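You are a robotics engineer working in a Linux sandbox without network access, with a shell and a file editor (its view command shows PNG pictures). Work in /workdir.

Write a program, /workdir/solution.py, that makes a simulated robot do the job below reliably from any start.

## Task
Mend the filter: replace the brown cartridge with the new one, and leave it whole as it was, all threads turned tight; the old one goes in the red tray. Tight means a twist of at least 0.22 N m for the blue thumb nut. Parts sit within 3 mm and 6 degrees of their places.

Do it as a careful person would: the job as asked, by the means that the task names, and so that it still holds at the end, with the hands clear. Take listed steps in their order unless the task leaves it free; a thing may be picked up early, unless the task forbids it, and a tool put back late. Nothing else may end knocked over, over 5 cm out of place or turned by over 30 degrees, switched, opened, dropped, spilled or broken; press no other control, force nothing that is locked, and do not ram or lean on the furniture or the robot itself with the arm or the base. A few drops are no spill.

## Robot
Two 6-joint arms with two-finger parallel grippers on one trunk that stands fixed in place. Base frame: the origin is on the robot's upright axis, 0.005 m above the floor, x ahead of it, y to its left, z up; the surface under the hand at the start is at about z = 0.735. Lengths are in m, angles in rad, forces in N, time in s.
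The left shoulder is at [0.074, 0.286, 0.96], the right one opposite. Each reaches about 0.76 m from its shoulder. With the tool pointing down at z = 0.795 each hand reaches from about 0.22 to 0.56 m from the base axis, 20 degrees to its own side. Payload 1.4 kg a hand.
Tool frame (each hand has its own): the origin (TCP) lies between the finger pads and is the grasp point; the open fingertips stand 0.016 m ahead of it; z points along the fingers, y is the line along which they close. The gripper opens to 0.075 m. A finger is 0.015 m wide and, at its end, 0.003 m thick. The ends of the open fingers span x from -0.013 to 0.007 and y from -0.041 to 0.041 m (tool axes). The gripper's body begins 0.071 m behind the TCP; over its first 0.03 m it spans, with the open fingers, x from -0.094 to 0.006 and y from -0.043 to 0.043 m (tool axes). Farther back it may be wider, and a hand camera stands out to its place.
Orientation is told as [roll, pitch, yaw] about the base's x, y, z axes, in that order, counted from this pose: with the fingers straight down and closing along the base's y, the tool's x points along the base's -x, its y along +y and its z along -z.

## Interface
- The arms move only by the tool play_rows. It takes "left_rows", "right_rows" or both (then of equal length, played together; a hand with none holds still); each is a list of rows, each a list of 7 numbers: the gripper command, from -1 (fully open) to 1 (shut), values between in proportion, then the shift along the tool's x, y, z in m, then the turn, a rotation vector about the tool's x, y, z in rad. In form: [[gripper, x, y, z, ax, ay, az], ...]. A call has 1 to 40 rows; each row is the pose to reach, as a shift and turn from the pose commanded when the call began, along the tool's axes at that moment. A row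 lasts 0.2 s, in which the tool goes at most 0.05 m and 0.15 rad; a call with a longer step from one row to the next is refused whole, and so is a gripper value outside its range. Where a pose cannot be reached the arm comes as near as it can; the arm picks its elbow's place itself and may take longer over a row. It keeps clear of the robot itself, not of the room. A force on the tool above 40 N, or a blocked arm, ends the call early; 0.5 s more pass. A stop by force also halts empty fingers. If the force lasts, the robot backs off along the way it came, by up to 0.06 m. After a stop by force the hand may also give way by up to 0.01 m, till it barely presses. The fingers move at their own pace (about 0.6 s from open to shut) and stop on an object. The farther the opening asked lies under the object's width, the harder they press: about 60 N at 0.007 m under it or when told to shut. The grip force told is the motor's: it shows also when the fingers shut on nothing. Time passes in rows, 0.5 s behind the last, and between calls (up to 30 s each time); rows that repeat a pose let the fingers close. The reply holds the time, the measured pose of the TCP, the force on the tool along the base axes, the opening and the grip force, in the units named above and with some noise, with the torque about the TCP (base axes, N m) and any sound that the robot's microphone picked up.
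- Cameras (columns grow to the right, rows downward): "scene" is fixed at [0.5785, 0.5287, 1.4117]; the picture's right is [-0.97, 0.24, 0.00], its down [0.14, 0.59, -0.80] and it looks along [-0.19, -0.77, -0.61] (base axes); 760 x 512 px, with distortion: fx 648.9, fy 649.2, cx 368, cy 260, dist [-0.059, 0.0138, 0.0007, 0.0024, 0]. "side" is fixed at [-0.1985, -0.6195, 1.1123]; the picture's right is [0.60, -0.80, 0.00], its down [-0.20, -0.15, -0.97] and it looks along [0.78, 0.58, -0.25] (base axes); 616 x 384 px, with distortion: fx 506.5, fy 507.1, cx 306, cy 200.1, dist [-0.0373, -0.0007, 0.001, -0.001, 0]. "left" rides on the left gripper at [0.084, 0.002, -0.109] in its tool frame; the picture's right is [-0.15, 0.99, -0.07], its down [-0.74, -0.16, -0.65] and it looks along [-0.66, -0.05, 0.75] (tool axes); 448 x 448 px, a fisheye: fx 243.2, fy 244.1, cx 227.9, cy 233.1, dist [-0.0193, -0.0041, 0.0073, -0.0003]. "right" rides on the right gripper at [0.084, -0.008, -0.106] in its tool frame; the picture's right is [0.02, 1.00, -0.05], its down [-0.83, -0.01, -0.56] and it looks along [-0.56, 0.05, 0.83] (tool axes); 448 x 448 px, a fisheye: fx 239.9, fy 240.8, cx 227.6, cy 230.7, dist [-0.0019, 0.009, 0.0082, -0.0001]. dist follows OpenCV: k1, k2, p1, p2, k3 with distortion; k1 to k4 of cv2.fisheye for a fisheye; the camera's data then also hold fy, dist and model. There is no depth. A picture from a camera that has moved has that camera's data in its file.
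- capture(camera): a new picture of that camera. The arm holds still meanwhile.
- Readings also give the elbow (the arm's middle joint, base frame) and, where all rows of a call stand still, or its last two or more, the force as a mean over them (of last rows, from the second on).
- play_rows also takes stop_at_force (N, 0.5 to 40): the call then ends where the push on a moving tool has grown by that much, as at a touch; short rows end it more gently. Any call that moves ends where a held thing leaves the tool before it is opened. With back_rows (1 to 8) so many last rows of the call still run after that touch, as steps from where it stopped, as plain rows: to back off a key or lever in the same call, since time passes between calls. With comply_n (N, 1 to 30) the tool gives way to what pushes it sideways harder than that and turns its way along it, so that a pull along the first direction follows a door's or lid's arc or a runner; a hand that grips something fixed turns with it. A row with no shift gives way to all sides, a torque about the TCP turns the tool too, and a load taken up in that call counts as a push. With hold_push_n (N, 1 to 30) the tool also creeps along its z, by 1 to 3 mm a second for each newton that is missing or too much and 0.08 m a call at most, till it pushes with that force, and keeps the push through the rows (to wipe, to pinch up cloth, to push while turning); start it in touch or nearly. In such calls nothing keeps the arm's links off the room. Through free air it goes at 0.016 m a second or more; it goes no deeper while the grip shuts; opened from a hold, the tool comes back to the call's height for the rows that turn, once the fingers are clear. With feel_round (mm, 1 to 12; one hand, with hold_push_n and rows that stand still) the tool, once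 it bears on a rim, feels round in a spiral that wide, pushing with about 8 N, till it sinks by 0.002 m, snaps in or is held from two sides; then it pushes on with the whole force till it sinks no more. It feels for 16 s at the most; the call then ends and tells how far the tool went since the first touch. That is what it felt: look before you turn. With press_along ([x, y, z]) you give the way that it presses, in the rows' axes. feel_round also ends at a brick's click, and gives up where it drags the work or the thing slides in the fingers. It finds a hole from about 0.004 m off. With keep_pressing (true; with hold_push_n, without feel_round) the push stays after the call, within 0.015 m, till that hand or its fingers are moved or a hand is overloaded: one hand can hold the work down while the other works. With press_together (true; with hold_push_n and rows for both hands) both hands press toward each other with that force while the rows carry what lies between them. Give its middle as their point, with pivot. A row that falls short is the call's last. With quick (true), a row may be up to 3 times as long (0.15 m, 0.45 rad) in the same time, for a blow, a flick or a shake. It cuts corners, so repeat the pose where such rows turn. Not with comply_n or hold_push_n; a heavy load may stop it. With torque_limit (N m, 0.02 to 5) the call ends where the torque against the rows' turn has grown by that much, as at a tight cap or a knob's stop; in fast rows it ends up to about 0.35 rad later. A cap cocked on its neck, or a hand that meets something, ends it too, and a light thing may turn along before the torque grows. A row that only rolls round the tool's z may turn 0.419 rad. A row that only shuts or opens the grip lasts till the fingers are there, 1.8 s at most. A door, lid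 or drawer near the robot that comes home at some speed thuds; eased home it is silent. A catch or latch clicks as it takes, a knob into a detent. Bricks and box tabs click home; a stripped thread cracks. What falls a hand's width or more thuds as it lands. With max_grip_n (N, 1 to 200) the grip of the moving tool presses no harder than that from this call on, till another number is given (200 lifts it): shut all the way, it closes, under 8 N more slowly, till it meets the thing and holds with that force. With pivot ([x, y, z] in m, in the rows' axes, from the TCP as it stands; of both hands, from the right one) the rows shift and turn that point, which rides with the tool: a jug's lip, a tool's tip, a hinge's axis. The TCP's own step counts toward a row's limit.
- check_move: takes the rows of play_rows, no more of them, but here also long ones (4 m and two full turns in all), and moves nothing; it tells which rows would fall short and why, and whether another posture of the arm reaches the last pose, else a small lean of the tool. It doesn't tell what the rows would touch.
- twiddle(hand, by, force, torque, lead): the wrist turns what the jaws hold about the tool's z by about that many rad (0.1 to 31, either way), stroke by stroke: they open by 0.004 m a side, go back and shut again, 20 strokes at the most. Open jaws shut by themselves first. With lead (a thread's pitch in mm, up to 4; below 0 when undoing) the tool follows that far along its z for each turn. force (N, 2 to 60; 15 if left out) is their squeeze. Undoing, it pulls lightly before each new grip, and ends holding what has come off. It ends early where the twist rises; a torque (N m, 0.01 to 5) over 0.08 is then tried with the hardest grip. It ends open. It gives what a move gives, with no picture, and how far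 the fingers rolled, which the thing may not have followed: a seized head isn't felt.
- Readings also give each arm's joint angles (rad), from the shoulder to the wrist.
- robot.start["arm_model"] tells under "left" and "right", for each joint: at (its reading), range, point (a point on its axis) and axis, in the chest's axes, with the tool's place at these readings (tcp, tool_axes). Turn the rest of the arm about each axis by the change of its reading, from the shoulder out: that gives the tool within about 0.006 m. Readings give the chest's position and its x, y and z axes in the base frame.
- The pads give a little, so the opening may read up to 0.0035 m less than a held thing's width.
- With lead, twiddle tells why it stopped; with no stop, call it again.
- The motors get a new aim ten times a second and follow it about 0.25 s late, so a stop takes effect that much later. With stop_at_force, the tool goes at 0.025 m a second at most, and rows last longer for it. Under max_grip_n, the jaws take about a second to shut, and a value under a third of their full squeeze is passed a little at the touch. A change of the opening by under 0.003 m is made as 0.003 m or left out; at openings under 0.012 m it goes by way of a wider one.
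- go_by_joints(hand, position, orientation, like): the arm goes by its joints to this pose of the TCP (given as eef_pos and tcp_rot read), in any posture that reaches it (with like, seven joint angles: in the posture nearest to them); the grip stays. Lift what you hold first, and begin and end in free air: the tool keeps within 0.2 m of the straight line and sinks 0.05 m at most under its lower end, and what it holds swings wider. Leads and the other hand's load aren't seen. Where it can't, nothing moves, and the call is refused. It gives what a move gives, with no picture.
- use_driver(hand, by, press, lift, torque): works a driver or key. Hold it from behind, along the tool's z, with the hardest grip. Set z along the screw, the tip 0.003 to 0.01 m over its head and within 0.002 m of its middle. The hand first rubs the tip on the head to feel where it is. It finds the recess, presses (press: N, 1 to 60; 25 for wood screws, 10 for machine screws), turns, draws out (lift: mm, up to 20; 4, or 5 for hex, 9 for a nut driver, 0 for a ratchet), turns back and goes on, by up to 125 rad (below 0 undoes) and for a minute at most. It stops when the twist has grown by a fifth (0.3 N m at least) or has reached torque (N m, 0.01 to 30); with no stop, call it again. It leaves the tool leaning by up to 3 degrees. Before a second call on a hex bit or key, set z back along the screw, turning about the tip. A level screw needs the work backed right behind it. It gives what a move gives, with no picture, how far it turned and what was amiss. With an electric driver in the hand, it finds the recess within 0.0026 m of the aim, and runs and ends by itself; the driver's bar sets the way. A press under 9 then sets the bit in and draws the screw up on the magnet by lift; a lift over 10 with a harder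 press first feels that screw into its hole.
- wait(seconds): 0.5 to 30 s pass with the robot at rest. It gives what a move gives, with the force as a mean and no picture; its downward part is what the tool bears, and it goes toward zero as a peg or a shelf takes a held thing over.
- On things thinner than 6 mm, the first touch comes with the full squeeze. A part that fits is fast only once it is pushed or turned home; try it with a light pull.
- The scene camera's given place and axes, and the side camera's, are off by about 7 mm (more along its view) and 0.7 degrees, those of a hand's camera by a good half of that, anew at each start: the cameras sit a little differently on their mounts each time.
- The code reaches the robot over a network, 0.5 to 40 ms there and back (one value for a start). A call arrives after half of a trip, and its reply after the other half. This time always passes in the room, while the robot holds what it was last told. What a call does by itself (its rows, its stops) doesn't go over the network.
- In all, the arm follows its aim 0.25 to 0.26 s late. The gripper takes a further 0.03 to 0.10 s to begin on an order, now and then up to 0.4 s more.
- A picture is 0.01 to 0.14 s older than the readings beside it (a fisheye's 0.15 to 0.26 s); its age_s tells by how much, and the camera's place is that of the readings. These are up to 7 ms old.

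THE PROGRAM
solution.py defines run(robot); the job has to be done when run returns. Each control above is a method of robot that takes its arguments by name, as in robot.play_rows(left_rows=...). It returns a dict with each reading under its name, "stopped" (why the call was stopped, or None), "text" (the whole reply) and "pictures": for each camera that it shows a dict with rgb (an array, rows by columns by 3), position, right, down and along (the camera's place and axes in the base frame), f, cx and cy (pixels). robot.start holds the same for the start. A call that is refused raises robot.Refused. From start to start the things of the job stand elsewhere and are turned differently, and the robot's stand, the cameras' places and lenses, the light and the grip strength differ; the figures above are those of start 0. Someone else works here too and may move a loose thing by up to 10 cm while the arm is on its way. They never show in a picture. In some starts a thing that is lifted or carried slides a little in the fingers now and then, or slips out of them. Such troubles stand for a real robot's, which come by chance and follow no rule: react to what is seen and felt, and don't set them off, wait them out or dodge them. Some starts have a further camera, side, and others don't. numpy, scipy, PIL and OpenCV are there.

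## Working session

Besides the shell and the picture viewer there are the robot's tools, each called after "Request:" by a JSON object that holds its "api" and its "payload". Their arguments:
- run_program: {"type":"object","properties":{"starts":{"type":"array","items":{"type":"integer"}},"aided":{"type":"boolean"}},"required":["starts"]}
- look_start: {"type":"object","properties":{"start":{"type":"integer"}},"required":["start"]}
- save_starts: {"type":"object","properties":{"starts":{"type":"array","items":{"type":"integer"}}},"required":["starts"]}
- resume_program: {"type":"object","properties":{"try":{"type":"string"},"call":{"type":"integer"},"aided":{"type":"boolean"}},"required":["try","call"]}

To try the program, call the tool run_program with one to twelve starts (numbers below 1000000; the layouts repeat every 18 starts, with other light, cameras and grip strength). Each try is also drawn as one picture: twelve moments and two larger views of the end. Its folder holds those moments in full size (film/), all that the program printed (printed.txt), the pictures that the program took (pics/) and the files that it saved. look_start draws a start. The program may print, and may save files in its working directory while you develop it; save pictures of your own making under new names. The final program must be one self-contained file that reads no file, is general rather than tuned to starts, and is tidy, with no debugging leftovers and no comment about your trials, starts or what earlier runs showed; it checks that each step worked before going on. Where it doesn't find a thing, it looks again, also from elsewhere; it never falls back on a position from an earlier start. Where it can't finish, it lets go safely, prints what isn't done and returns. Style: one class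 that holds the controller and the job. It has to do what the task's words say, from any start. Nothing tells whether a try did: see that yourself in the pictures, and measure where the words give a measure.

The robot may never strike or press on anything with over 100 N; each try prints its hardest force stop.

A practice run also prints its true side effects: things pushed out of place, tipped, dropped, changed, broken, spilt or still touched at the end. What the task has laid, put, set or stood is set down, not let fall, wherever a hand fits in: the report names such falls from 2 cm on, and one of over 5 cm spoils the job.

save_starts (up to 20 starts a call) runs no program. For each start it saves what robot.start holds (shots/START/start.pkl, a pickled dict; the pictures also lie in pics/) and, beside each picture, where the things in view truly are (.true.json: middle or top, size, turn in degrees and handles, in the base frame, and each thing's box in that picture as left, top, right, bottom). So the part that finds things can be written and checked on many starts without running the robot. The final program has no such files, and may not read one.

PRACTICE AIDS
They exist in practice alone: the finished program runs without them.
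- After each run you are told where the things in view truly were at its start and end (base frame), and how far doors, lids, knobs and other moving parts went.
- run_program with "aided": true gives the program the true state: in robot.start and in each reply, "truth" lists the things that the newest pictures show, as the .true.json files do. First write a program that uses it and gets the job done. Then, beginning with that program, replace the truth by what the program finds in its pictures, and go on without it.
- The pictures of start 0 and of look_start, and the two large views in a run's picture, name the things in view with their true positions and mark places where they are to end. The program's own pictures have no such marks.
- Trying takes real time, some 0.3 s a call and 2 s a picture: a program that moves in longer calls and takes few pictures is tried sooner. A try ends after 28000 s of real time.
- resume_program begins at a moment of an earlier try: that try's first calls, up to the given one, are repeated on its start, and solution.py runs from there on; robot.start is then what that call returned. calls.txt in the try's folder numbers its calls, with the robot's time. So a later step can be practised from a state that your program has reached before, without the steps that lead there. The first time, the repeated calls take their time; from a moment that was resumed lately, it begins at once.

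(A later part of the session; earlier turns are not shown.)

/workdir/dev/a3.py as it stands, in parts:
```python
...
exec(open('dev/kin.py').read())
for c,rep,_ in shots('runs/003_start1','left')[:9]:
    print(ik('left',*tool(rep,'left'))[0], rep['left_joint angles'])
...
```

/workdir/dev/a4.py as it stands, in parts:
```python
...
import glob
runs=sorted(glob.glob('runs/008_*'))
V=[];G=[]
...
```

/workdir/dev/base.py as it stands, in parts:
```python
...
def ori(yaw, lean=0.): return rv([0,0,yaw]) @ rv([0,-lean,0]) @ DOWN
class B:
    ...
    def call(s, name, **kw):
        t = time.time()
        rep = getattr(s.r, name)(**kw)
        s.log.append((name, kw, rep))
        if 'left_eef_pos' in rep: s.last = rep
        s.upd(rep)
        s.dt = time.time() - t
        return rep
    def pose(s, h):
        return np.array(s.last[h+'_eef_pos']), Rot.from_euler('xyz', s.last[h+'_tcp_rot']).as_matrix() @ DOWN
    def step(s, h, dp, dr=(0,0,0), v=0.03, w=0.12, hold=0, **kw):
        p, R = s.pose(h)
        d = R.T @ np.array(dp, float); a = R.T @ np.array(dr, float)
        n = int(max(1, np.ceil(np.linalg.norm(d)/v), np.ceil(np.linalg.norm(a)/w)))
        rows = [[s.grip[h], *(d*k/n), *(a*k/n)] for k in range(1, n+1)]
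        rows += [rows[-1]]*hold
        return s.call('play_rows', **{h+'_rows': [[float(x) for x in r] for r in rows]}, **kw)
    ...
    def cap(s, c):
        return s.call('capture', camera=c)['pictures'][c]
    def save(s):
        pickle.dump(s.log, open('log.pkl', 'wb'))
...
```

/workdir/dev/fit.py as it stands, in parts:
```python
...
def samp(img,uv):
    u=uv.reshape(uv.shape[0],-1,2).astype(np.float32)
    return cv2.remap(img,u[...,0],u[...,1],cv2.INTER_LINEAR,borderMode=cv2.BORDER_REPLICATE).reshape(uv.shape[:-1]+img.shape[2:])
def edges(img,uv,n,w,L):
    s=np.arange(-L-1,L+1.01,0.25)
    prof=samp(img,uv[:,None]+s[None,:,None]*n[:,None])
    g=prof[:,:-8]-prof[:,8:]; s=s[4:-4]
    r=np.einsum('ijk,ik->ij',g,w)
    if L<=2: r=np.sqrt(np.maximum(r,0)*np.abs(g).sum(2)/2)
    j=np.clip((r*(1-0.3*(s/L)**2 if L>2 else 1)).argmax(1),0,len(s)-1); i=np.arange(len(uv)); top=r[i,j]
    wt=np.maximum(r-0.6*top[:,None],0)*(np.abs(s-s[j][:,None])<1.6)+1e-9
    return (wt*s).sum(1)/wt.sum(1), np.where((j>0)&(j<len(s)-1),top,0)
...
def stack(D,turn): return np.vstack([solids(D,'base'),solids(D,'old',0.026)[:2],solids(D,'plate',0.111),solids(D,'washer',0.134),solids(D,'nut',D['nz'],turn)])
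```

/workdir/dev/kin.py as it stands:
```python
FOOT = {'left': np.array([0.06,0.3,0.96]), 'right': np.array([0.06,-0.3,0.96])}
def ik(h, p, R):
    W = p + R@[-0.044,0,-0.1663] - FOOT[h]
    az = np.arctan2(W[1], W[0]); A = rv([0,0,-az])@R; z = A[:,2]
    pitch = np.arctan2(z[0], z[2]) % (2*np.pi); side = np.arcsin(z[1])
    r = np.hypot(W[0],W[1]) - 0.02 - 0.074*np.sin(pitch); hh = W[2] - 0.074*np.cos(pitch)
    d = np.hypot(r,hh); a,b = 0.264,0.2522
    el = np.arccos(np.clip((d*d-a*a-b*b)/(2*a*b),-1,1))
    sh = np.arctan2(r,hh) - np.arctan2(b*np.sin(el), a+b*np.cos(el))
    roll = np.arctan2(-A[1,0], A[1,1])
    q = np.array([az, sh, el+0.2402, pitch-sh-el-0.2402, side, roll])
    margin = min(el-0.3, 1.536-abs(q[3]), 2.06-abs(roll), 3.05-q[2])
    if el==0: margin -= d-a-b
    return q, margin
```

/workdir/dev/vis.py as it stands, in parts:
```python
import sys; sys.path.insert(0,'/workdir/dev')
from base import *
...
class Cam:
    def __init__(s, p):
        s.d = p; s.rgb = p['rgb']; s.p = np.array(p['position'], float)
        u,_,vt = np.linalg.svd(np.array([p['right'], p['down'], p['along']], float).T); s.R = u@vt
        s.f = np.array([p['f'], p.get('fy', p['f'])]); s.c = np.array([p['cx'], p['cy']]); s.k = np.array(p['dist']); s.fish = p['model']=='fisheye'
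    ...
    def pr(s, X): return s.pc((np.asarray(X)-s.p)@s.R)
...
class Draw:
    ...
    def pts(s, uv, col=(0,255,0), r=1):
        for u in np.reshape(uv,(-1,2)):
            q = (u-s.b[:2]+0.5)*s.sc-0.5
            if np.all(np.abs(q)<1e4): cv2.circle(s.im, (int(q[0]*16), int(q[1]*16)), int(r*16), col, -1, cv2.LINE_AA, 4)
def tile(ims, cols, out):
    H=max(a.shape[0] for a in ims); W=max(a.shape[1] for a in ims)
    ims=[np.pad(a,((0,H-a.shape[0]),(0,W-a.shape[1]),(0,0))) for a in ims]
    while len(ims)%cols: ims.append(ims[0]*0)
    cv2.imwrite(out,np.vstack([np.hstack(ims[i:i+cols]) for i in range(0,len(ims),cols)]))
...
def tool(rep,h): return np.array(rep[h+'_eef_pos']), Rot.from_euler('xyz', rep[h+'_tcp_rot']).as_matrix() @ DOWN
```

```bash
cd /workdir; python3 - <<'E'
import sys; sys.path.insert(0,'dev')
from vis import *
log=pickle.load(open(f'runs/007_start1/log.pkl','rb'))
L=open('runs/007_start1/calls.txt').read().split('\n'); print(L[:3],L[-3:])
off=int([l for l in L if l][-1].split()[0])-(len(log)-1)
last=None
for i,(n,k,r) in enumerate(log):
    if 'left_eef_pos' in r: last=r
    if n=='capture' and k['camera']=='left' and last['left_gripper_width']<0.06 and abs(last['left_eef_pos'][1]-0.222)<0.01:
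        T={t['name']:t for t in r['truth']}; w=last['left_gripper_width']
        nm={27:'black sealing washer',57:'clear flask',21:'orange pressure plate',42:'brown cartridge'}.get(round(w*1000))
        if nm in T: print(i+off,nm,last['left_eef_pos'],last['left_tcp_rot'],T[nm]['centre'],T[nm]['tilt'],T[nm]['foot_top_z'])
E
```

```text
['1 3.8 s play_rows', '2 4.9 s play_rows', '3 5.6 s play_rows'] ['262 276.8 s capture', '263 276.9 s capture', '']
94 black sealing washer [0.3682, 0.2214, 0.8941] [-0.002, 0.002, -0.504] [0.369, 0.224, 0.877] 0 [0.872, 0.882]
97 black sealing washer [0.368, 0.2227, 0.9121] [-0.007, 0.021, -0.503] [0.368, 0.224, 0.895] 0 [0.89, 0.9]
99 black sealing washer [0.3674, 0.2227, 0.9605] [-0.003, 0.003, -0.503] [0.368, 0.224, 0.943] 1 [0.938, 0.948]
101 black sealing washer [0.3691, 0.2214, 0.9661] [0.0, -0.003, -0.497] [0.369, 0.224, 0.948] 1 [0.943, 0.954]
135 clear flask [0.3679, 0.2218, 0.8636] [-0.005, 0.009, -0.503] [0.369, 0.224, 0.818] 0 [0.764, 0.872]
138 clear flask [0.3668, 0.2224, 0.8842] [-0.007, 0.021, -0.501] [0.368, 0.224, 0.838] 1 [0.783, 0.892]
140 clear flask [0.3689, 0.2224, 0.9312] [0.0, 0.002, -0.501] [0.37, 0.224, 0.884] 1 [0.83, 0.939]
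142 clear flask [0.3686, 0.222, 0.9725] [0.0, -0.002, -0.499] [0.37, 0.223, 0.926] 1 [0.872, 0.98]
144 clear flask [0.3681, 0.2225, 1.0157] [0.004, -0.016, -0.499] [0.37, 0.224, 0.969] 2 [0.915, 1.024]
146 clear flask [0.369, 0.2225, 1.02] [0.005, -0.023, -0.499] [0.37, 0.223, 0.974] 2 [0.919, 1.029]
180 orange pressure plate [0.3679, 0.2222, 0.8759] [-0.007, 0.004, -0.501] [0.369, 0.224, 0.857] 0 [0.849, 0.865]
183 orange pressure plate [0.3674, 0.2229, 0.8949] [-0.009, 0.013, -0.501] [0.369, 0.224, 0.875] 0 [0.867, 0.884]
185 orange pressure plate [0.3673, 0.2223, 0.9432] [-0.007, 0.009, -0.504] [0.369, 0.224, 0.924] 0 [0.915, 0.932]
187 orange pressure plate [0.3692, 0.2212, 0.9656] [-0.002, -0.004, -0.499] [0.37, 0.223, 0.946] 1 [0.938, 0.955]
221 brown cartridge [0.3668, 0.222, 0.8438] [-0.002, 0.006, -0.505] [0.369, 0.224, 0.806] 0 [0.764, 0.849]
224 brown cartridge [0.3652, 0.2232, 0.8649] [-0.005, 0.021, -0.503] [0.368, 0.224, 0.827] 0 [0.785, 0.87]
226 brown cartridge [0.3705, 0.2219, 0.9113] [-0.002, 0.002, -0.497] [0.373, 0.222, 0.874] 1 [0.831, 0.916]
228 brown cartridge [0.3698, 0.2217, 0.9509] [0.0, 0.0, -0.499] [0.372, 0.223, 0.913] 1 [0.87, 0.956]
230 brown cartridge [0.3684, 0.2221, 0.9935] [0.0, -0.004, -0.499] [0.371, 0.223, 0.956] 1 [0.913, 0.999]
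232 brown cartridge [0.3689, 0.222, 1.0079] [0.002, -0.012, -0.499] [0.372, 0.223, 0.97] 2 [0.927, 1.014]
```

```bash
cd /workdir; cat dev/base.py dev/kin.py > solution.py; cat >> solution.py <<'E'
def run(robot):
    b = B(robot); h='left'; b.grip[h]=1; f=open('dbg.txt','w')
    nm,P0,zc={27:('black sealing washer',[0.3686,0.2218,0.8941],0.021),57:('clear flask',[0.3679,0.2218,0.8636],0.024),21:('orange pressure plate',[0.3679,0.2222,0.8759],0.044),42:('brown cartridge',[0.3668,0.222,0.8438],0.012)}[round(b.last['left_gripper_width']*1000)]
    P0=np.array(P0); Q=ori(-0.502); c=b.pose(h)[0]
    def go(P,**kw):
        nonlocal c
        r=b.step(h,P-c,**kw); c=P.copy(); return r
    def st(tag):
        b.cap('side'); t=b.truth.get(nm); print(tag,((b.pose(h)[0]-P0)*1000).round(1),b.last['left_force'],b.last['left_moment'],t['centre'][:2],t['tilt'],t['foot_top_z'],b.truth['white filter base']['centre'],b.last['time_s'],file=f,flush=True)
    try:
        for off in ([0,0],[1.5,0],[0,-1.5],[-2.5,0],[0,3.5],[3.5,-1]):
            P=P0+np.r_[off,0]/1000; print('OFF',off,file=f)
            go(np.r_[P[:2],P[2]+zc+0.03])
            for z in (0.016,0.008,0.003):
                e=P-b.pose(h)[0]; go(np.r_[c[:2]+0.7*e[:2]*(z<0.01),P[2]+zc+z])
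            st('hover')
            for z in (-0.003,-0.009):
                go(np.r_[c[:2],P[2]+zc+z],v=0.003); st('down')
            if b.pose(h)[0][2]>P[2]+zc-0.005:
                r=b.call('play_rows',left_rows=[[1,0,0,0,0,0,0]]*2,hold_push_n=4,feel_round=5); print(r['stopped'],'|',r['text'][:500].replace('\n',' ; '),'real',b.dt,file=f); st('felt'); c=b.pose(h)[0]
            go(c+[0,0,0.015],v=0.006)
    finally: b.save()
E
```

```text
(no output)
```

Request:
{"api": "resume_program", "payload": {"try": "007_start1", "call": 99, "aided": true}}

```text
start 1: the program ran to its end; ended at 245 s after 68 calls; force stops 0; side effects: wr filter seal is still touched; picture: runs/010_start1/film.png
truly, at the start (base frame, m): white filter base middle [0.384, 0.216, 0.815], turned -77.0 degrees; new cartridge middle [0.407, 0.353, 0.78], turned -118.0 degrees; orange pressure plate middle [0.369, 0.224, 0.857], turned -77.0 degrees; clear flask middle [0.369, 0.224, 0.818], turned -77.0 degrees; black sealing washer middle [0.369, 0.224, 0.877], turned -77.0 degrees; blue thumb nut middle [0.369, 0.224, 0.895], turned 134.0 degrees; brown cartridge middle [0.369, 0.224, 0.806], turned -77.0 degrees; scrap top [0.502, -0.17, 0.742], turned -93.0 degrees; red tray middle [0.502, -0.17, 0.752], turned -93.0 degrees; binder clip middle [0.21, 0.104, 0.746], turned -48.0 degrees
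truly, at the end (base frame, m): white filter base middle [0.384, 0.216, 0.815], turned -77.0 degrees; new cartridge middle [0.407, 0.353, 0.78], turned -118.0 degrees; orange pressure plate middle [0.369, 0.224, 0.857], turned -77.0 degrees; clear flask middle [0.369, 0.224, 0.818], turned -75.0 degrees; black sealing washer middle [0.367, 0.228, 0.902], turned -68.0 degrees; blue thumb nut middle [0.412, 0.484, 0.751], turned -83.0 degrees; brown cartridge middle [0.369, 0.224, 0.806], turned -77.0 degrees; scrap top [0.502, -0.17, 0.742], turned -93.0 degrees; binder clip middle [0.21, 0.104, 0.746], turned -48.0 degrees; red tray middle [0.502, -0.17, 0.752], turned -93.0 degrees; leaflet middle [0.809, 0.257, 0.871], turned -83.0 degrees
```

```bash
cd /workdir; cat $(ls -d runs/* | tail -1)/dbg.txt
```

```text
OFF [0, 0]
hover [ 0.4 -0.4 32.6] [0.5, -0.3, 1.7] [0.03, -0.01, -0.05] [0.369, 0.224] 2 [0.904, 0.915] [0.384, 0.216, 0.815] 138.3
down [ 0.3  0.2 27.1] [0.0, -0.9, 0.8] [0.03, 0.01, -0.02] [0.369, 0.224] 2 [0.898, 0.91] [0.384, 0.216, 0.815] 139.5
down [ 0.7 -0.2 22.9] [0.0, -0.2, 0.5] [0.04, 0.0, 0.02] [0.369, 0.224] 2 [0.894, 0.906] [0.384, 0.216, 0.815] 140.6
None | time_s: 159.2 ; left_eef_pos: [0.3687, 0.2219, 0.8908] ; left_tcp_rot: [0.023, -0.038, -0.501] ; left_force: [1.6, -1.6, 5.8] ; left_mean force: [-0.02, 0.07, 5.05] ; left_moment: [0.09, 0.01, 0.01] ; left_gripper_width: 0.0267 ; left_finger_force: 14.2 ; left_joint angles: [0.284, 0.349, 0.0, 1.766, 0.983, 1.585, -0.216] ; left_elbow: [0.1658, 0.269, 1.2081] ; right_eef_pos: [0.3255, -0.0188, 0.9675] ; right_tcp_rot: [0.0, -0.712, 1.203] ; right_force: [0.1, -0.1, 1.0] ; right_mean force: [-0.05, -0.13, 0.66] ; right_mome real 55.615962266922
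felt [ 0.1  0.1 -3.3] [1.6, -1.6, 5.8] [0.09, 0.01, 0.01] [0.369, 0.224] 0 [0.872, 0.882] [0.384, 0.216, 0.815] 159.2
OFF [1.5, 0]
hover [ 0.7  0.4 20.1] [1.3, 0.0, 0.8] [0.02, 0.02, 0.02] [0.369, 0.224] 1 [0.895, 0.905] [0.384, 0.216, 0.815] 163.5
down [ 0.8  0.4 13.9] [-1.1, 0.7, 1.3] [0.02, 0.04, 0.03] [0.37, 0.224] 1 [0.889, 0.899] [0.384, 0.216, 0.815] 164.7
down [-0.1  0.4  7.4] [0.2, -0.3, 0.6] [0.05, -0.02, 0.04] [0.369, 0.224] 1 [0.882, 0.893] [0.384, 0.216, 0.815] 165.8
OFF [0, -1.5]
hover [-1.4 -0.7 19.3] [-0.2, 0.5, 0.9] [0.07, -0.02, -0.03] [0.368, 0.224] 1 [0.894, 0.905] [0.384, 0.216, 0.815] 169.9
down [-0.2 -1.1 13.9] [0.7, -0.5, -0.3] [0.04, 0.01, 0.02] [0.369, 0.224] 1 [0.889, 0.899] [0.384, 0.216, 0.815] 171.1
down [ 0.  -1.5  7.4] [0.1, 0.0, 1.7] [0.03, 0.03, -0.02] [0.369, 0.224] 1 [0.882, 0.893] [0.384, 0.216, 0.815] 172.3
OFF [-2.5, 0]
hover [-3.1  0.3 18.9] [1.1, 0.5, 0.0] [0.02, 0.02, 0.04] [0.366, 0.224] 1 [0.894, 0.905] [0.384, 0.216, 0.815] 176.4
down [-3.1  0.5 17.3] [1.5, -0.6, 5.5] [-0.01, 0.02, 0.06] [0.366, 0.224] 1 [0.893, 0.903] [0.384, 0.216, 0.815] 177.5
down [-4.2  0.4 16.2] [1.7, -0.2, 7.6] [-0.04, 0.0, 0.01] [0.365, 0.224] 11 [0.888, 0.906] [0.384, 0.216, 0.815] 178.7
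stopped in row 2 (left hand): it sank and bears again, or is held from two sides; the commanded pose is now the measured one | time_s: 195.1 ; left_eef_pos: [0.3679, 0.2207, 0.8975] ; left_tcp_rot: [0.021, -0.006, -0.499] ; left_force: [0.2, 0.2, 0.0] ; left_mean force: [0.05, 0.57, 5.14] ; left_moment: [0.01, 0.03, 0.01] ; left_gripper_width: 0.0265 ; left_finger_force: 12.8 ; left_joint angles: [0.291, 0.372, 0.0, 1.712, 1.049, 1.592, -0.208] ; left_elbow: [0.1709, 0.267, 1.2059] ; right_eef_pos: [0.3258, -0.019, 0.9677] ; right_tcp_rot: [0.0, -0.712, 1.201] ; right_force: [0.1, -0.1, 0.0] ; right_mean force: [-0.08, -0.14, 0.73] ; right_moment: real 39.646406173706055
felt [-0.7 -1.1  3.4] [0.2, 0.2, 0.0] [0.01, 0.03, 0.01] [0.369, 0.223] 9 [0.876, 0.892] [0.384, 0.216, 0.815] 195.1
OFF [0, 3.5]
hover [ 0.7  3.  25.4] [-0.9, 0.0, 0.3] [0.03, 0.05, -0.01] [0.369, 0.227] 9 [0.898, 0.914] [0.384, 0.216, 0.815] 199.3
down [ 0.5  2.9 21.2] [-0.3, -0.8, 0.6] [-0.01, 0.0, 0.02] [0.37, 0.227] 10 [0.893, 0.91] [0.384, 0.216, 0.815] 200.5
down [ 1.2  2.9 17.9] [1.4, -1.6, 2.7] [-0.02, -0.03, 0.04] [0.37, 0.226] 10 [0.89, 0.907] [0.384, 0.216, 0.815] 201.7
stopped in row 2 (left hand): it sank and bears again, or is held from two sides; the commanded pose is now the measured one | time_s: 219.8 ; left_eef_pos: [0.3683, 0.2202, 0.8919] ; left_tcp_rot: [0.058, 0.045, -0.502] ; left_force: [0.3, -0.5, 1.0] ; left_mean force: [-0.39, 0.56, 4.87] ; left_moment: [0.05, 0.04, -0.04] ; left_gripper_width: 0.0265 ; left_finger_force: 12.5 ; left_joint angles: [0.314, 0.419, 0.0, 1.679, 1.077, 1.637, -0.188] ; left_elbow: [0.1811, 0.2608, 1.2009] ; right_eef_pos: [0.326, -0.0192, 0.9676] ; right_tcp_rot: [0.0, -0.712, 1.201] ; right_force: [-0.3, -1.0, -0.6] ; right_mean force: [-0.03, -0.1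, 0.02] ; right_mom real 45.59826397895813
felt [-0.3 -1.6 -2.2] [0.3, -0.5, 1.0] [0.05, 0.04, -0.04] [0.369, 0.224] 4 [0.872, 0.884] [0.384, 0.216, 0.815] 219.8
OFF [3.5, -1]
hover [ 3.1 -1.1 25.1] [-0.9, 0.4, -0.1] [0.03, 0.0, 0.03] [0.372, 0.223] 5 [0.899, 0.912] [0.384, 0.216, 0.815] 224.1
down [ 5.1 -1.6 22.2] [0.1, -0.8, 1.1] [0.03, 0.0, 0.06] [0.374, 0.223] 5 [0.896, 0.909] [0.384, 0.216, 0.815] 225.3
down [ 4.3 -1.8 17.7] [-0.3, -0.1, 3.0] [0.07, 0.01, 0.0] [0.373, 0.223] 5 [0.892, 0.905] [0.384, 0.216, 0.815] 226.5
None | time_s: 243.6 ; left_eef_pos: [0.3717, 0.2237, 0.9114] ; left_tcp_rot: [0.047, 0.005, -0.499] ; left_force: [0.0, -1.5, 3.8] ; left_mean force: [0.41, -0.35, 5.41] ; left_moment: [-0.02, 0.0, 0.04] ; left_gripper_width: 0.0262 ; left_finger_force: 12.6 ; left_joint angles: [0.293, 0.374, 0.0, 1.656, 1.108, 1.618, -0.208] ; left_elbow: [0.171, 0.267, 1.2059] ; right_eef_pos: [0.326, -0.0192, 0.9676] ; right_tcp_rot: [0.0, -0.712, 1.201] ; right_force: [-0.9, -0.6, 0.5] ; right_mean force: [-0.14, -0.12, -0.09] ; right_momen real 42.35896921157837
felt [ 3.1  1.9 17.3] [0.0, -1.5, 3.8] [-0.02, 0.0, 0.04] [0.372, 0.225] 6 [0.892, 0.905] [0.384, 0.216, 0.815] 243.6
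```

```bash
cd /workdir; cat > dev/a7.py <<'E'
from fit import *
# mean finger silhouettes on the planes y=w/2 and x=0.005
A=[];Bm=[];ims=[]
xs=np.arange(-0.06,0.02,0.0002); zs=np.arange(-0.05,0.03,0.0002); ys=np.arange(-0.03,0.05,0.0002)
for i in range(38):
    st=pickle.load(open(f'shots/{i}/start.pkl','rb'))
    for h in('left','right'):
        c=Cam(st['pictures'][h]); p,R=tool(st,h)
        if i<8: print(h,((c.p-p)@R).round(4),(c.R[:,2]@R).round(2))
        g=c.rgb.astype(np.float32).mean(2)
        for s in(1,-1):
            X,Z=np.meshgrid(xs,zs); A.append(samp(g,c.pr(p+np.stack([X,0*X+s*0.0375,Z],-1)@R.T)))
            Y,Z=np.meshgrid(ys,zs); Bm.append(samp(g,c.pr(p+np.stack([0*Y+0.005,s*(0.0375+Y),Z],-1)@R.T)))
        if i<3:
            for s in (1,-1):
                m=c.pr(p+R@[0,s*0.04,0]).astype(int); d=Draw(np.clip((c.rgb/255.)**0.6*255,0,255).astype(np.uint8),(m[0]-33,m[1]-26,m[0]+33,m[1]+40),6)
                d.pts(c.pr(p+np.array([[x,s*y,0.016] for x in(-0.013,0,0.007) for y in(0.0375,0.041)])@R.T),r=2); ims.append(d.im)
o=[]
for M,u in((A,xs),(Bm,ys)):
    a=np.median(M,0); a=cv2.cvtColor(np.clip((a/a.max())**0.6*255,0,255).astype(np.uint8),cv2.COLOR_GRAY2BGR); a[::50,::2]=a[::2,::50]=(0,0,255); o.append(a)
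tile(o+ims[:6],4,'pics/a.png')
E
python3 dev/a7.py
```

```text
left [ 0.0838  0.0021 -0.1098] [-0.66 -0.05  0.75]
right [ 0.0836 -0.0069 -0.1058] [-0.56  0.06  0.83]
left [ 0.082   0.0111 -0.1065] [-0.62 -0.05  0.78]
right [ 0.082  -0.0027 -0.1054] [-0.59  0.03  0.8 ]
left [ 0.0815  0.0017 -0.1064] [-0.61 -0.12  0.78]
right [ 0.0827 -0.0048 -0.1062] [-0.62  0.13  0.77]
left [ 0.0785  0.0075 -0.1066] [-0.59 -0.11  0.8 ]
right [ 0.0843 -0.0123 -0.107 ] [-0.66 -0.    0.75]
left [ 0.0836  0.0027 -0.1068] [-0.65 -0.02  0.76]
right [ 0.0851 -0.013  -0.108 ] [-0.58  0.03  0.82]
left [ 0.0794  0.0115 -0.1047] [-0.63 -0.13  0.77]
right [ 0.0794 -0.0059 -0.1047] [-0.62  0.02  0.78]
left [ 0.0806  0.0073 -0.107 ] [-0.54 -0.05  0.84]
right [ 0.0838 -0.0046 -0.1053] [-0.62 -0.01  0.78]
left [ 0.0846  0.0062 -0.1081] [-0.66 -0.13  0.74]
right [ 0.0837 -0.0071 -0.1089] [-0.59  0.11  0.8 ]
```

View /workdir/pics/a.png

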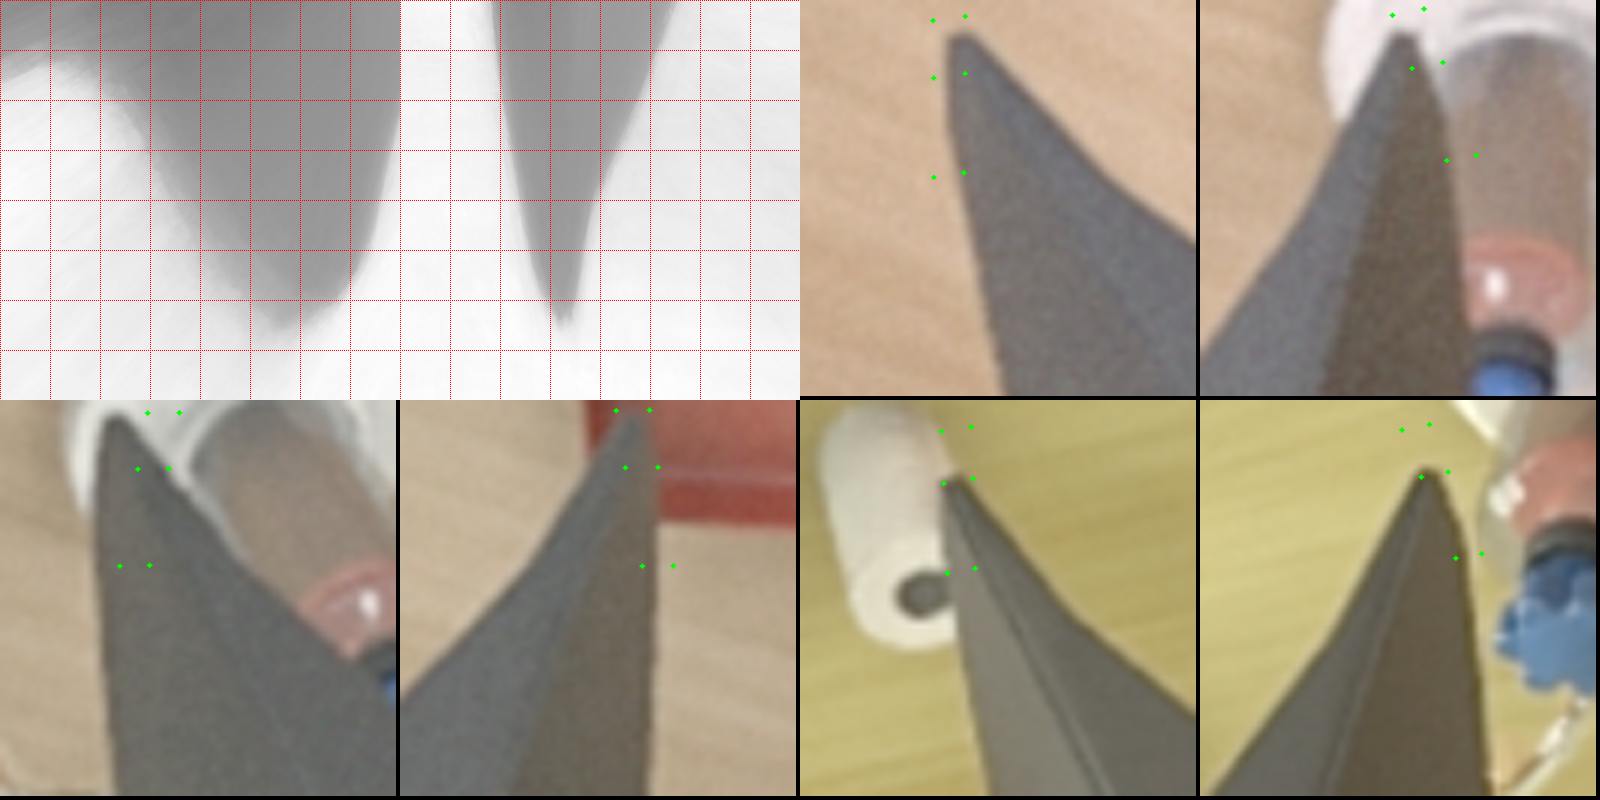

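```bash
mkdir -p /workdir/src; cd /workdir; cat > src/a_core.py <<'E'
"""Mend the water filter: strip the stack, swap the cartridge, rebuild it and tighten the nut.

Every part is found by fitting its outline to the hand camera's picture. The same fits give the
camera's seat on the gripper and the offsets of the joint readings.
"""
from types import SimpleNamespace

import cv2
import numpy as np
from scipy.spatial.transform import Rotation

UP = np.array([0.0, 0.0, 1.0])

# The arms.
SHOULDER = {"left": np.array([0.06, 0.3, 0.96]), "right": np.array([0.06, -0.3, 0.96])}
SHOULDER_OUT, UPPER_ARM, FOREARM, FOREARM_BEND, WRIST_LINK = 0.02, 0.264, 0.2522, 0.2402, 0.074
WRIST = np.array([-0.044, 0.0, -0.1663])
PLAY = np.array([0.0015, 0.005, 0.005, 0.002, 0.002, 0.002])
FINGER_EDGE = np.array([[-0.038, 0.0, -0.027], [-0.016, 0.0, 0.005], [-0.004, 0.0, 0.016],
                        [-0.004, 0.003, 0.016], [0.005, 0.0095, -0.010], [0.005, 0.020, -0.040]])

# How each material differs from its surroundings, as weights on the logarithms of R, G and B.
WHITE, BLUE, ORANGE, BROWN, BLACK, CLEAR = range(6)
TINT = np.array([[-0.8, 0.0, 1.1], [-0.6, 0.0, 0.6], [1.1, -0.9, 0.0],
                 [0.3, -1.0, 0.0], [-0.5, -0.2, 0.0], [-1.8, -0.4, 2.2]])

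# Upright cone pieces: material, x, y, lower radius, lower z, upper radius, upper z.
BASE = [(WHITE, 0, 0, 0.0651, 0.0, 0.0651, 0.0165), (WHITE, 0, 0, 0.0651, 0.0165, 0.056, 0.026)]
BORE = (BLACK, 0, 0, 0.0093, 0.085, 0.0093, 0.0851)
SHAPES = {
    "old cartridge": [(BROWN, 0, 0, 0.0215, 0.0, 0.0215, 0.084), (BROWN, 0, 0, 0.0215, 0.084, 0.0205, 0.085)],
    "new cartridge": [(WHITE, 0, 0, 0.0215, 0.0, 0.0215, 0.084), (WHITE, 0, 0, 0.0215, 0.084, 0.0205, 0.085), BORE],
    "plate": [(ORANGE, 0, 0, 0.0217, 0.0005, 0.0217, 0.0035), (ORANGE, 0, 0, 0.0108, 0.0035, 0.0108, 0.0155)],
    "flask": [(CLEAR, 0, 0, 0.0285, 0.0, 0.0285, 0.102), (CLEAR, 0, 0, 0.0285, 0.102, 0.023, 0.108)],
    "washer": [(BLACK, 0, 0, 0.014, 0.0005, 0.014, 0.0095)],
    "nut": [(BLUE, 0, 0, 0.0081, 0.0, 0.0081, 0.0142), (BLUE, 0, 0, 0.0124, 0.0142, 0.0124, 0.0255)]
    + [(BLUE, 0.0121 * np.cos(a), 0.0121 * np.sin(a), 0.0049, 0.0142, 0.0049, 0.0255)
       for a in np.arange(6) * np.pi / 3],
}
SEAT = {"old cartridge": 0.026, "new cartridge": 0.026, "plate": 0.111, "flask": 0.026, "washer": 0.134, "nut": 0.144}
ROD_TOP = 0.155


def spin(vector):
    return Rotation.from_rotvec(vector).as_matrix()


def rotvec(matrix):
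    return Rotation.from_matrix(matrix).as_rotvec()


def norm(vectors):
    return np.linalg.norm(vectors, axis=-1)


def unit(vectors):
    return vectors / (norm(vectors)[..., None] + 1e-12)


def wrap(angle, period=2 * np.pi):
    return (angle + period / 2) % period - period / 2


def bearing(vector):
    return np.arctan2(vector[1], vector[0])


def heading(angle):
    return np.array([np.cos(angle), np.sin(angle), 0.0])


def attitude(yaw, lean):
    """Tool axes with level jaws, facing along yaw, the fingers leaning that way from straight down."""
    return spin(yaw * UP) @ spin([0.0, np.pi - lean, 0.0])


def joints_for(side, position, axes):
    """Joint angles for a tool pose, and how far they stay from the arm's limits."""
    wrist = position + axes @ WRIST - SHOULDER[side]
    swing = bearing(wrist)
    local = spin(-swing * UP) @ axes
    pitch = np.arctan2(local[0, 2], local[2, 2]) % (2 * np.pi)
    out = norm(wrist[:2]) - SHOULDER_OUT - WRIST_LINK * np.sin(pitch)
    rise = wrist[2] - WRIST_LINK * np.cos(pitch)
    span = np.hypot(out, rise)
    elbow = np.arccos(np.clip((span**2 - UPPER_ARM**2 - FOREARM**2) / (2 * UPPER_ARM * FOREARM), -1, 1))
    lift = np.arctan2(out, rise) - np.arctan2(FOREARM * np.sin(elbow), UPPER_ARM + FOREARM * np.cos(elbow))
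    angles = np.array([swing, lift, elbow + FOREARM_BEND, pitch - lift - elbow - FOREARM_BEND,
                       np.arcsin(local[1, 2]), np.arctan2(-local[1, 0], local[1, 1])])
    margin = min(elbow - 0.3, 2.8 - elbow, 1.536 - abs(angles[3]), 1.5 - abs(angles[4]), 2.06 - abs(angles[5]))
    return angles, margin - max(span - UPPER_ARM - FOREARM, 0.0)


def pose_for(side, angles):
    """Tool position and axes at these joint angles, and the Jacobian (shift over turn)."""
    swing = spin(angles[0] * UP)
    pitch = angles[1:4].sum()
    slopes = np.array([np.pi / 2, angles[1], angles[1] + angles[2] - FOREARM_BEND, pitch, pitch - np.pi / 2])
    ways = np.c_[np.sin(slopes), 0 * slopes, np.cos(slopes)] @ swing.T
    links = ways * np.array([SHOULDER_OUT, UPPER_ARM, FOREARM, WRIST_LINK, 0.0])[:, None]
    hubs = SHOULDER[side] + np.vstack([np.zeros(3), np.cumsum(links, axis=0)])
    axes = swing @ spin([0.0, pitch, 0.0]) @ spin([-angles[4], 0.0, 0.0]) @ spin(-angles[5] * UP)
    position = hubs[-1] - axes @ WRIST
    pins = np.array([UP, swing[:, 1], swing[:, 1], swing[:, 1], ways[4], -axes[:, 2]])
    return position, axes, np.vstack([np.cross(pins, position - hubs).T, pins.T])


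def stack_shape(names):
    """The base with these parts seated on it; the flask is too faint to count."""
    pieces = [np.array(SHAPES[name]) + SEAT[name] * np.array([0, 0, 0, 0, 1, 0, 1]) for name in names if name != "flask"]
    return np.vstack([BASE] + pieces)


def cast(shape, eye, rays):
    """Where along each ray it enters each piece; infinite for a miss."""
    _, x, y, low_r, low_z, top_r, top_z = np.asarray(shape, float).T
    dx, dy, dz = (rays[:, [i]] for i in range(3))
    dz = np.where(abs(dz) < 1e-9, 1e-9, dz)
    near, far = np.sort([(low_z - eye[2]) / dz, (top_z - eye[2]) / dz], axis=0)
    slope = (top_r - low_r) / (top_z - low_z)
    radius, x, y = low_r + slope * (eye[2] - low_z), eye[0] - x, eye[1] - y
    a, b, c = dx**2 + dy**2 - (slope * dz) ** 2, x * dx + y * dy - radius * slope * dz, x**2 + y**2 - radius**2
    root = b * b - a * c
    wall = (-b - np.sqrt(np.maximum(root, 0))) / a
    through_wall = (root > 0) & (wall >= near) & (wall <= far)
    return np.where((a * near + 2 * b) * near + c <= 0, near, np.where(through_wall, wall, np.inf))


def outline(shape, eye, focal):
    """Points where a material ends as seen from eye, their outward steps of one pixel, and that material."""
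    shape = np.asarray(shape, float)
    points, tangents, owners = [], [], []
    for index, (_, x, y, low_r, low_z, top_r, top_z) in enumerate(shape):
        pixel = norm(eye - [x, y, top_z]) / focal
        count = int(np.clip(np.pi * low_r / pixel, 10, 80))
        ring = np.exp(2j * np.pi * np.arange(count) / count)
        for radius, z in ((low_r, low_z), (top_r, top_z)):
            points.append(np.c_[x + radius * ring.real, y + radius * ring.imag, np.full(count, z)])
            tangents.append(np.c_[-ring.imag, ring.real, np.zeros(count)])
        away = eye[:2] - [x, y]
        radius = low_r + (top_r - low_r) / (top_z - low_z) * (eye[2] - low_z)
        half = np.arccos(np.clip(radius / (norm(away) + 1e-9), -1, 1))
        steps = int((top_z - low_z) / pixel / 4)
        for angle in bearing(away) + np.array([half, -half]):
            start, end = [x, y, low_z] + low_r * heading(angle), [x, y, top_z] + top_r * heading(angle)
            points.append(start + (np.arange(steps)[:, None] + 0.5) / max(steps, 1) * (end - start))
            tangents.append(np.tile(end - start, (steps, 1)))
        owners += [index] * (2 * count + 2 * steps)
    points, owners = np.vstack(points), np.array(owners)
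    rays = points - eye
    normals = unit(np.cross(rays, np.vstack(tangents))) * norm(rays)[:, None] / focal
    depth = np.array([cast(shape, eye, rays + side * normals) for side in (0.15, -0.15)])
    own = np.isfinite(depth[:, np.arange(len(points)), owners])
    alike = np.isfinite(depth.min(axis=2)) & (shape[depth.argmin(axis=2), 0] == shape[owners, 0])
    keep = (own[0] != own[1]) & (own == alike).all(axis=0)
    normals[own[0]] *= -1
    return points[keep], normals[keep], shape[owners[keep], 0].astype(int)


def finger_outline(width, eye, focal):
    """The same for the two fingers, in the tool's frame."""
    points, normals = [], []
    for side in (1, -1):
        corners = (FINGER_EDGE + [0, width / 2, 0]) * [1, side, 1]
        for start, end in zip(corners, corners[1:]):
            line = start + np.linspace(0.15, 0.85, 8)[:, None] * (end - start)
            points.append(line)
            normals.append(side * unit(np.cross(line - eye, end - start)) * norm(line - eye)[:, None] / focal)
    points = np.vstack(points)
    return points, np.vstack(normals), np.full(len(points), BLACK)


def make_view(picture):
    """A hand camera's picture, made ready for measuring."""
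    rgb = cv2.GaussianBlur(np.asarray(picture["rgb"], np.float32), (0, 0), 0.6)
    left, _, right = np.linalg.svd(np.array([picture["right"], picture["down"], picture["along"]], float).T)
    clear = cv2.erode((rgb.max(axis=2) > 8).astype(np.float32), np.ones((7, 7)), borderValue=0)
    return SimpleNamespace(
        rgb=rgb, log=np.log(rgb + 12), clear=clear, eye=np.array(picture["position"], float), axes=left @ right,
        focal=np.array([picture["f"], picture.get("fy", picture["f"])]),
        centre=np.array([picture["cx"], picture["cy"]]), bend=np.r_[picture["dist"][3::-1], 1.0])


def project(view, points):
    local = (points - view.eye) @ view.axes
    off_axis = norm(local[..., :2]) + 1e-12
    angle = np.minimum(np.arctan2(off_axis, local[..., 2]), 1.4)
    return local[..., :2] * (angle * np.polyval(view.bend, angle**2) / off_axis)[..., None] * view.focal + view.centre


def sample(image, pixels):
    grid = np.asarray(pixels, np.float32).reshape(len(pixels), -1, 2)
    values = cv2.remap(image, grid, None, cv2.INTER_LINEAR, borderMode=cv2.BORDER_REPLICATE)
    return values.reshape(pixels.shape[:-1] + image.shape[2:])


def hide_gripper(view, position, axes, width):
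    """Marks the pixels that show the gripper as not to be measured."""
    root = np.array([[-0.09, 0, -0.06], [0.005, 0, -0.06], [0.005, 0.028, -0.06]])
    hulls = [(hull + [0, width / 2, 0]) * [1, side, 1] for side in (1, -1)
             for hull in (FINGER_EDGE[:5], np.vstack([FINGER_EDGE[[0, 1, 4, 5]], root]))]
    hulls.append(np.array([(x, y, z) for x in (0.006, -0.094) for y in (-0.06, 0.06) for z in (-0.058, -0.1)]))
    mask = np.zeros(view.clear.shape, np.uint8)
    for hull in hulls:
        cv2.fillConvexPoly(mask, cv2.convexHull(project(view, position + hull @ axes.T).round().astype(np.int32)), 1)
    mask[int(0.82 * len(mask)):] = 1
    view.clear[cv2.dilate(mask, cv2.getStructuringElement(cv2.MORPH_ELLIPSE, (7, 7))) > 0] = 0


def edge_offsets(view, pixels, normals, tints, reach):
    """For each outline point, how far outward the nearest edge of the right colours lies, and its contrast."""
    steps = np.arange(-reach - 1, reach + 1.01, 0.25)
    line = pixels[:, None] + steps[None, :, None] * normals[:, None]
    rgb, steps = sample(view.rgb, line), steps[4:-4]
    fall = (rgb[:, :-8] - rgb[:, 8:]) / (rgb.mean(axis=1, keepdims=True) + 12)
    response = np.einsum("ijk,ik->ij", fall, tints)
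    best = (response * (1 - 0.3 * (steps / max(reach, 4)) ** 2)).argmax(axis=1)
    peak = response[np.arange(len(best)), best]
    weight = np.maximum(response - 0.6 * peak[:, None], 0) * (abs(steps - steps[best, None]) < 1.6) + 1e-9
    inside = (best > 0) & (best < len(steps) - 1)
    return (weight * steps).sum(axis=1) / weight.sum(axis=1), np.where(inside, peak, 0)


def trace(view, shape, position, axes):
    """A shape's outline in a view: points, pixels, outward normals and materials. A number stands for the fingers."""
    draw = finger_outline if np.isscalar(shape) else outline
    points, steps, materials = draw(shape, (view.eye - position) @ axes, view.focal[0])
    points = position + points @ axes.T
    pixels = project(view, points)
    return points, pixels, unit(project(view, points + steps @ axes.T) - pixels), materials


def align(view, shape, position, axes, spread, reaches=(5, 3, 2, 2), usable=None):
    """Refines a pose, whose covariance (shift, turn) is spread, until the outline lies on the picture's edges."""
    prior = np.linalg.inv(spread)
    fit = SimpleNamespace(position=position, axes=axes, quality=0.0, knowledge=np.zeros((6, 6)))
    for reach in reaches:
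        points, pixels, normals, materials = trace(view, shape, fit.position, fit.axes)
        seen = sample(view.clear, pixels) > 0.9
        if usable:
            seen &= usable(points, materials)
        if seen.sum() < 10:
            fit.quality = 0.0
            return fit
        points, pixels, normals, materials = points[seen], pixels[seen], normals[seen], materials[seen]
        offsets, contrast = edge_offsets(view, pixels, normals, TINT[materials], reach)
        slopes = ((project(view, points + 1e-5 * np.eye(3)[:, None]) - pixels) * normals).sum(axis=2).T / 1e-5
        slopes = np.c_[slopes, np.cross(points - fit.position, slopes)]
        pull = prior @ np.r_[position - fit.position, rotvec(axes @ fit.axes.T)]
        step = np.zeros(6)
        for tolerance in (0.6, 0.4, 0.3, 0.25):
            misfit = (offsets - slopes @ step) / (tolerance * reach)
            weighted = slopes * ((np.clip(contrast / 0.12, 0, 1) / (1 + misfit**2) / (0.25 * reach)) ** 2)[:, None]
            fit.knowledge = slopes.T @ weighted
            step = np.linalg.solve(fit.knowledge + prior, weighted.T @ offsets + pull)
        fit.position, fit.axes = fit.position + step[:3], spin(step[3:]) @ fit.axes
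        fit.pixels, fit.materials = pixels, materials
        fit.matched = (abs(offsets - slopes @ step) < 0.9) & (contrast > 0.05)
        fit.quality = fit.matched.mean()
    return fit


def scan(view, shape, middle, axes, radius):
    """The best place for a shape on the level plane within a square round middle, and its score from 0 to 1."""
    points, pixels, normals, materials = trace(view, shape, middle, axes)
    pick = slice(None, None, max(1, len(points) // 90))
    points, pixels, normals, materials = points[pick], pixels[pick], normals[pick], materials[pick]
    step = 1.5 * norm(points - view.eye).mean() / view.focal[0]
    ticks = np.linspace(-radius, radius, 2 * int(radius / step) + 3)
    shifts = np.stack(np.meshgrid(ticks, ticks), axis=-1).reshape(-1, 2)
    slopes = (project(view, points + 1e-4 * np.eye(3)[:2, None]) - pixels) / 1e-4
    moved = (pixels[:, None] + shifts @ slopes.transpose(1, 0, 2)).astype(np.float32)
    normals = 1.7 * normals[:, None].astype(np.float32)
    fall = sample(view.log, moved - normals) - sample(view.log, moved + normals)
    votes = np.clip(np.einsum("ijk,ik->ij", fall, TINT[materials]) / 0.25, -0.5, 1)
    weights = np.bincount(materials)[materials] ** -0.5
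    seen = sample(view.clear, moved) * weights[:, None] / weights.sum()
    scores = (votes * seen).sum(axis=0) / np.maximum(seen.sum(axis=0), 0.7)
    return middle + np.r_[shifts[scores.argmax()], 0], scores.max()
E
cat > dev/v2.py <<'E'
import sys,pickle,glob,time; sys.path[:0]=['/workdir/dev','/workdir/src']
from vis import Draw,tile,tool
from a_core import *
from scipy.optimize import least_squares
np.set_printoptions(precision=4, suppress=True, linewidth=170)
def pics(path,h=None):
    last=None
    for name,kw,rep in pickle.load(open(path+'/log.pkl','rb')):
        if 'left_eef_pos' in rep: last=rep
        for c,p in rep.get('pictures',{}).items():
            if c==h or (h is None and c in('left','right')): yield c,p,last,{t['name']:t for t in rep.get('truth') or []}
def crop(v,fit,half=60,sc=3):
    m=np.clip(fit.pixels.mean(0).astype(int),half,448-half); d=Draw(v.rgb.clip(0,255).astype(np.uint8),(m[0]-half,m[1]-half,m[0]+half,m[1]+half),sc)
    d.pts(fit.pixels[fit.matched]); d.pts(fit.pixels[~fit.matched],(0,0,255)); cv2.putText(d.im,'%.2f'%fit.quality,(3,15),0,0.5,(255,0,255),1); return d.im
E
cat > dev/a8.py <<'E'
from v2 import *
import a_core
G=[]; ms=set()
for i in range(38):
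    st=pickle.load(open(f'shots/{i}/start.pkl','rb'))
    for h in('left','right'):
        G.append([(make_view(st['pictures'][h]),*tool(st,h),st[h+'_gripper_width'])]); p=st['pictures'][h]; ms.add((p['model'],p['rgb'].shape,round(p['f'],-1)))
        q=np.array(st[h+'_joint angles']); q2=joints_for(h,*tool(st,h))[0]; assert abs(q[[1,3,4]]-q2[1:4]).max()<0.012,(q,q2)
print(ms)
for r in sorted(glob.glob('runs/008_*')):
    h='right' if r.endswith('start0') else 'left'
    G.append([(make_view(p),*tool(rep,h),rep[h+'_gripper_width']) for _,p,rep,_ in list(pics(r,h))[1:4]]); print([g[3] for g in G[-1]])
G.append([(make_view(p),*tool(rep,'left'),rep['left_gripper_width']) for _,p,rep,_ in pics('runs/003_start1','left')][-5:]); print([g[3] for g in G[-1]])
for g in G:
    for v,p,R,w in g: v.eye=(v.eye-p)@R; v.axes=R.T@v.axes
    for v,p,R,w in g: v.eye=g[0][0].eye; v.axes=g[0][0].axes
S=np.diag([0.003**2]*3+[0.006**2]*3)
X=[]
for g in G:
    v,_,_,w=max(g,key=lambda x:x[3]); f=align(v,w,np.zeros(3),np.eye(3),S,(14,10,6,4,2)); X.append([f.position,f.axes])
free=[(0,0),(0,2),(1,0),(1,2),(2,0),(3,0),(3,1),(4,0),(4,1),(4,2),(5,0),(5,1)]
F0=FINGER_EDGE.copy()
for it in range(10):
    H=np.eye(len(free))/0.003**2; b=H@np.array([F0[k]-FINGER_EDGE[k] for k in free]); back=[]; res=[]
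    for g,x in zip(G,X):
        Js=[];Ks=[];ds=[];ws=[]
        for v,_,_,w in g:
            P,uv,n,m=trace(v,w,*x); d,s=edge_offsets(v,uv,n,TINT[m],2)
            J=((project(v,P+1e-5*np.eye(3)[:,None])-uv)*n).sum(2).T/1e-5; Js.append(np.c_[J,np.cross(P-x[0],J)]); K=[]
            for k in free: FINGER_EDGE[k]+=1e-5; K.append(((trace(v,w,*x)[1]-uv)*n).sum(1)/1e-5); FINGER_EDGE[k]-=1e-5
            Ks.append(np.array(K).T); ds.append(d); ws.append((np.clip(s/0.12,0,1)/(1+(d/0.5)**2)/0.4)**2*((w>0.01)|(np.arange(80)%40>=24))); res.append(d)
        J,K,d,w=np.vstack(Js),np.vstack(Ks),np.concatenate(ds),np.concatenate(ws); W0=np.linalg.inv(S)
        A=np.linalg.inv(J.T@(J*w[:,None])+W0); B=J.T@(K*w[:,None]); e=J.T@(w*d)-W0@np.r_[x[0],rotvec(x[1])]
        H+=K.T@(K*w[:,None])-B.T@A@B; b+=K.T@(w*d)-B.T@A@e; back.append((A,B,e))
    y=np.linalg.solve(H,b)
    for k,z in zip(free,y): FINGER_EDGE[k]+=z
    for x,(A,B,e) in zip(X,back): s=A@(e-B@y); x[0]=x[0]+s[:3]; x[1]=spin(s[3:])@x[1]
print(FINGER_EDGE.round(4).tolist(),np.median(np.abs(res))); print(np.median(res,0).reshape(10,8).round(2))
T=np.array([x[0] for x in X]); print(T.mean(0),T.std(0),abs(T).max(0),np.degrees(np.std([rotvec(x[1]) for x in X],0)))
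print(T[-7:]); print(T[[1,22,4,8,10,14,2]])
ims=[]
for g,x in list(zip(G,X))[:76:10]:
    v,_,_,w=g[0]; ims.append(crop(v,align(v,w,np.zeros(3),np.eye(3),S,(14,10,6,4,2,2)),100,2))
tile(ims,4,'pics/a.png')
print(np.sort([align(g[0][0],g[0][3],np.zeros(3),np.eye(3),S,(14,10,6,4,2,2)).quality for g in G[:76]]).round(2))
E
python3 dev/a8.py
```

```text
{('fisheye', (448, 448, 3), 220.0), ('fisheye', (448, 448, 3), 210.0), ('fisheye', (448, 448, 3), 250.0), ('fisheye', (448, 448, 3), 240.0), ('fisheye', (448, 448, 3), 230.0)}
[0.0, 0.0381, 0.075]
[0.0, 0.038, 0.075]
[0.0, 0.0381, 0.075]
[0.0, 0.038, 0.0751]
[0.0, 0.0381, 0.0751]
[0.0, 0.038, 0.075]
[0.075, 0.0561, 0.038, 0.0189, 0.0]
[[-0.0394, 0.0, -0.0267], [-0.0157, 0.0, 0.0052], [-0.0044, 0.0, 0.016], [-0.0058, 0.0032, 0.016], [0.0049, 0.0092, -0.0114], [0.0047, 0.0197, -0.04]] 0.9440463027280173
[[ 0.    0.    0.    0.    0.    0.    0.    0.  ]
 [ 0.    0.    0.    0.    0.    0.    0.    0.  ]
 [ 0.    0.    0.    0.01  0.    0.05  0.14  0.23]
 [-0.01  0.    0.    0.04  0.    0.    0.    0.  ]
 [ 0.    0.18  0.    0.    0.    0.    0.    0.  ]
 [ 0.    0.    0.    0.    0.    0.    0.    0.  ]
 [ 0.    0.    0.    0.    0.    0.    0.    0.  ]
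 [ 0.   -0.03 -0.12 -0.01  0.    0.    0.    0.  ]
 [ 0.    0.    0.    0.    0.    0.    0.    0.  ]
 [ 0.    0.    0.    0.    0.    0.    0.    0.  ]]
[-0.      0.0001  0.0001] [0.0023 0.003  0.0015] [0.0062 0.0081 0.0047] [0.0448 0.0263 0.0498]
[[ 0.0034  0.0001  0.0017]
 [-0.0044  0.0019  0.0013]
 [-0.0011  0.      0.0047]
 [-0.0047 -0.0028 -0.0001]
 [-0.0037  0.0019 -0.0019]
 [-0.0025 -0.0024  0.0015]
 [ 0.0029 -0.001  -0.0007]]
[[-0.0008  0.0033 -0.0019]
 [-0.0019 -0.0028  0.0007]
 [-0.0008 -0.0029  0.    ]
 [-0.0019  0.003  -0.0007]
 [-0.0002 -0.0024 -0.0006]
 [-0.0016 -0.0006 -0.0006]
 [ 0.0013  0.0067  0.0003]]
[0.01 0.01 0.02 0.02 0.02 0.02 0.02 0.04 0.04 0.04 0.04 0.04 0.04 0.05 0.05 0.05 0.05 0.05 0.05 0.05 0.06 0.06 0.06 0.06 0.06 0.08 0.08 0.08 0.08 0.08 0.08 0.08 0.08
 0.08 0.08 0.09 0.09 0.09 0.09 0.09 0.09 0.09 0.09 0.09 0.09 0.1  0.1  0.1  0.1  0.1  0.1  0.1  0.1  0.1  0.11 0.11 0.11 0.12 0.12 0.12 0.12 0.14 0.14 0.15 0.15 0.15
 0.16 0.16 0.16 0.18 0.18 0.18 0.18 0.2  0.2  0.21]
```

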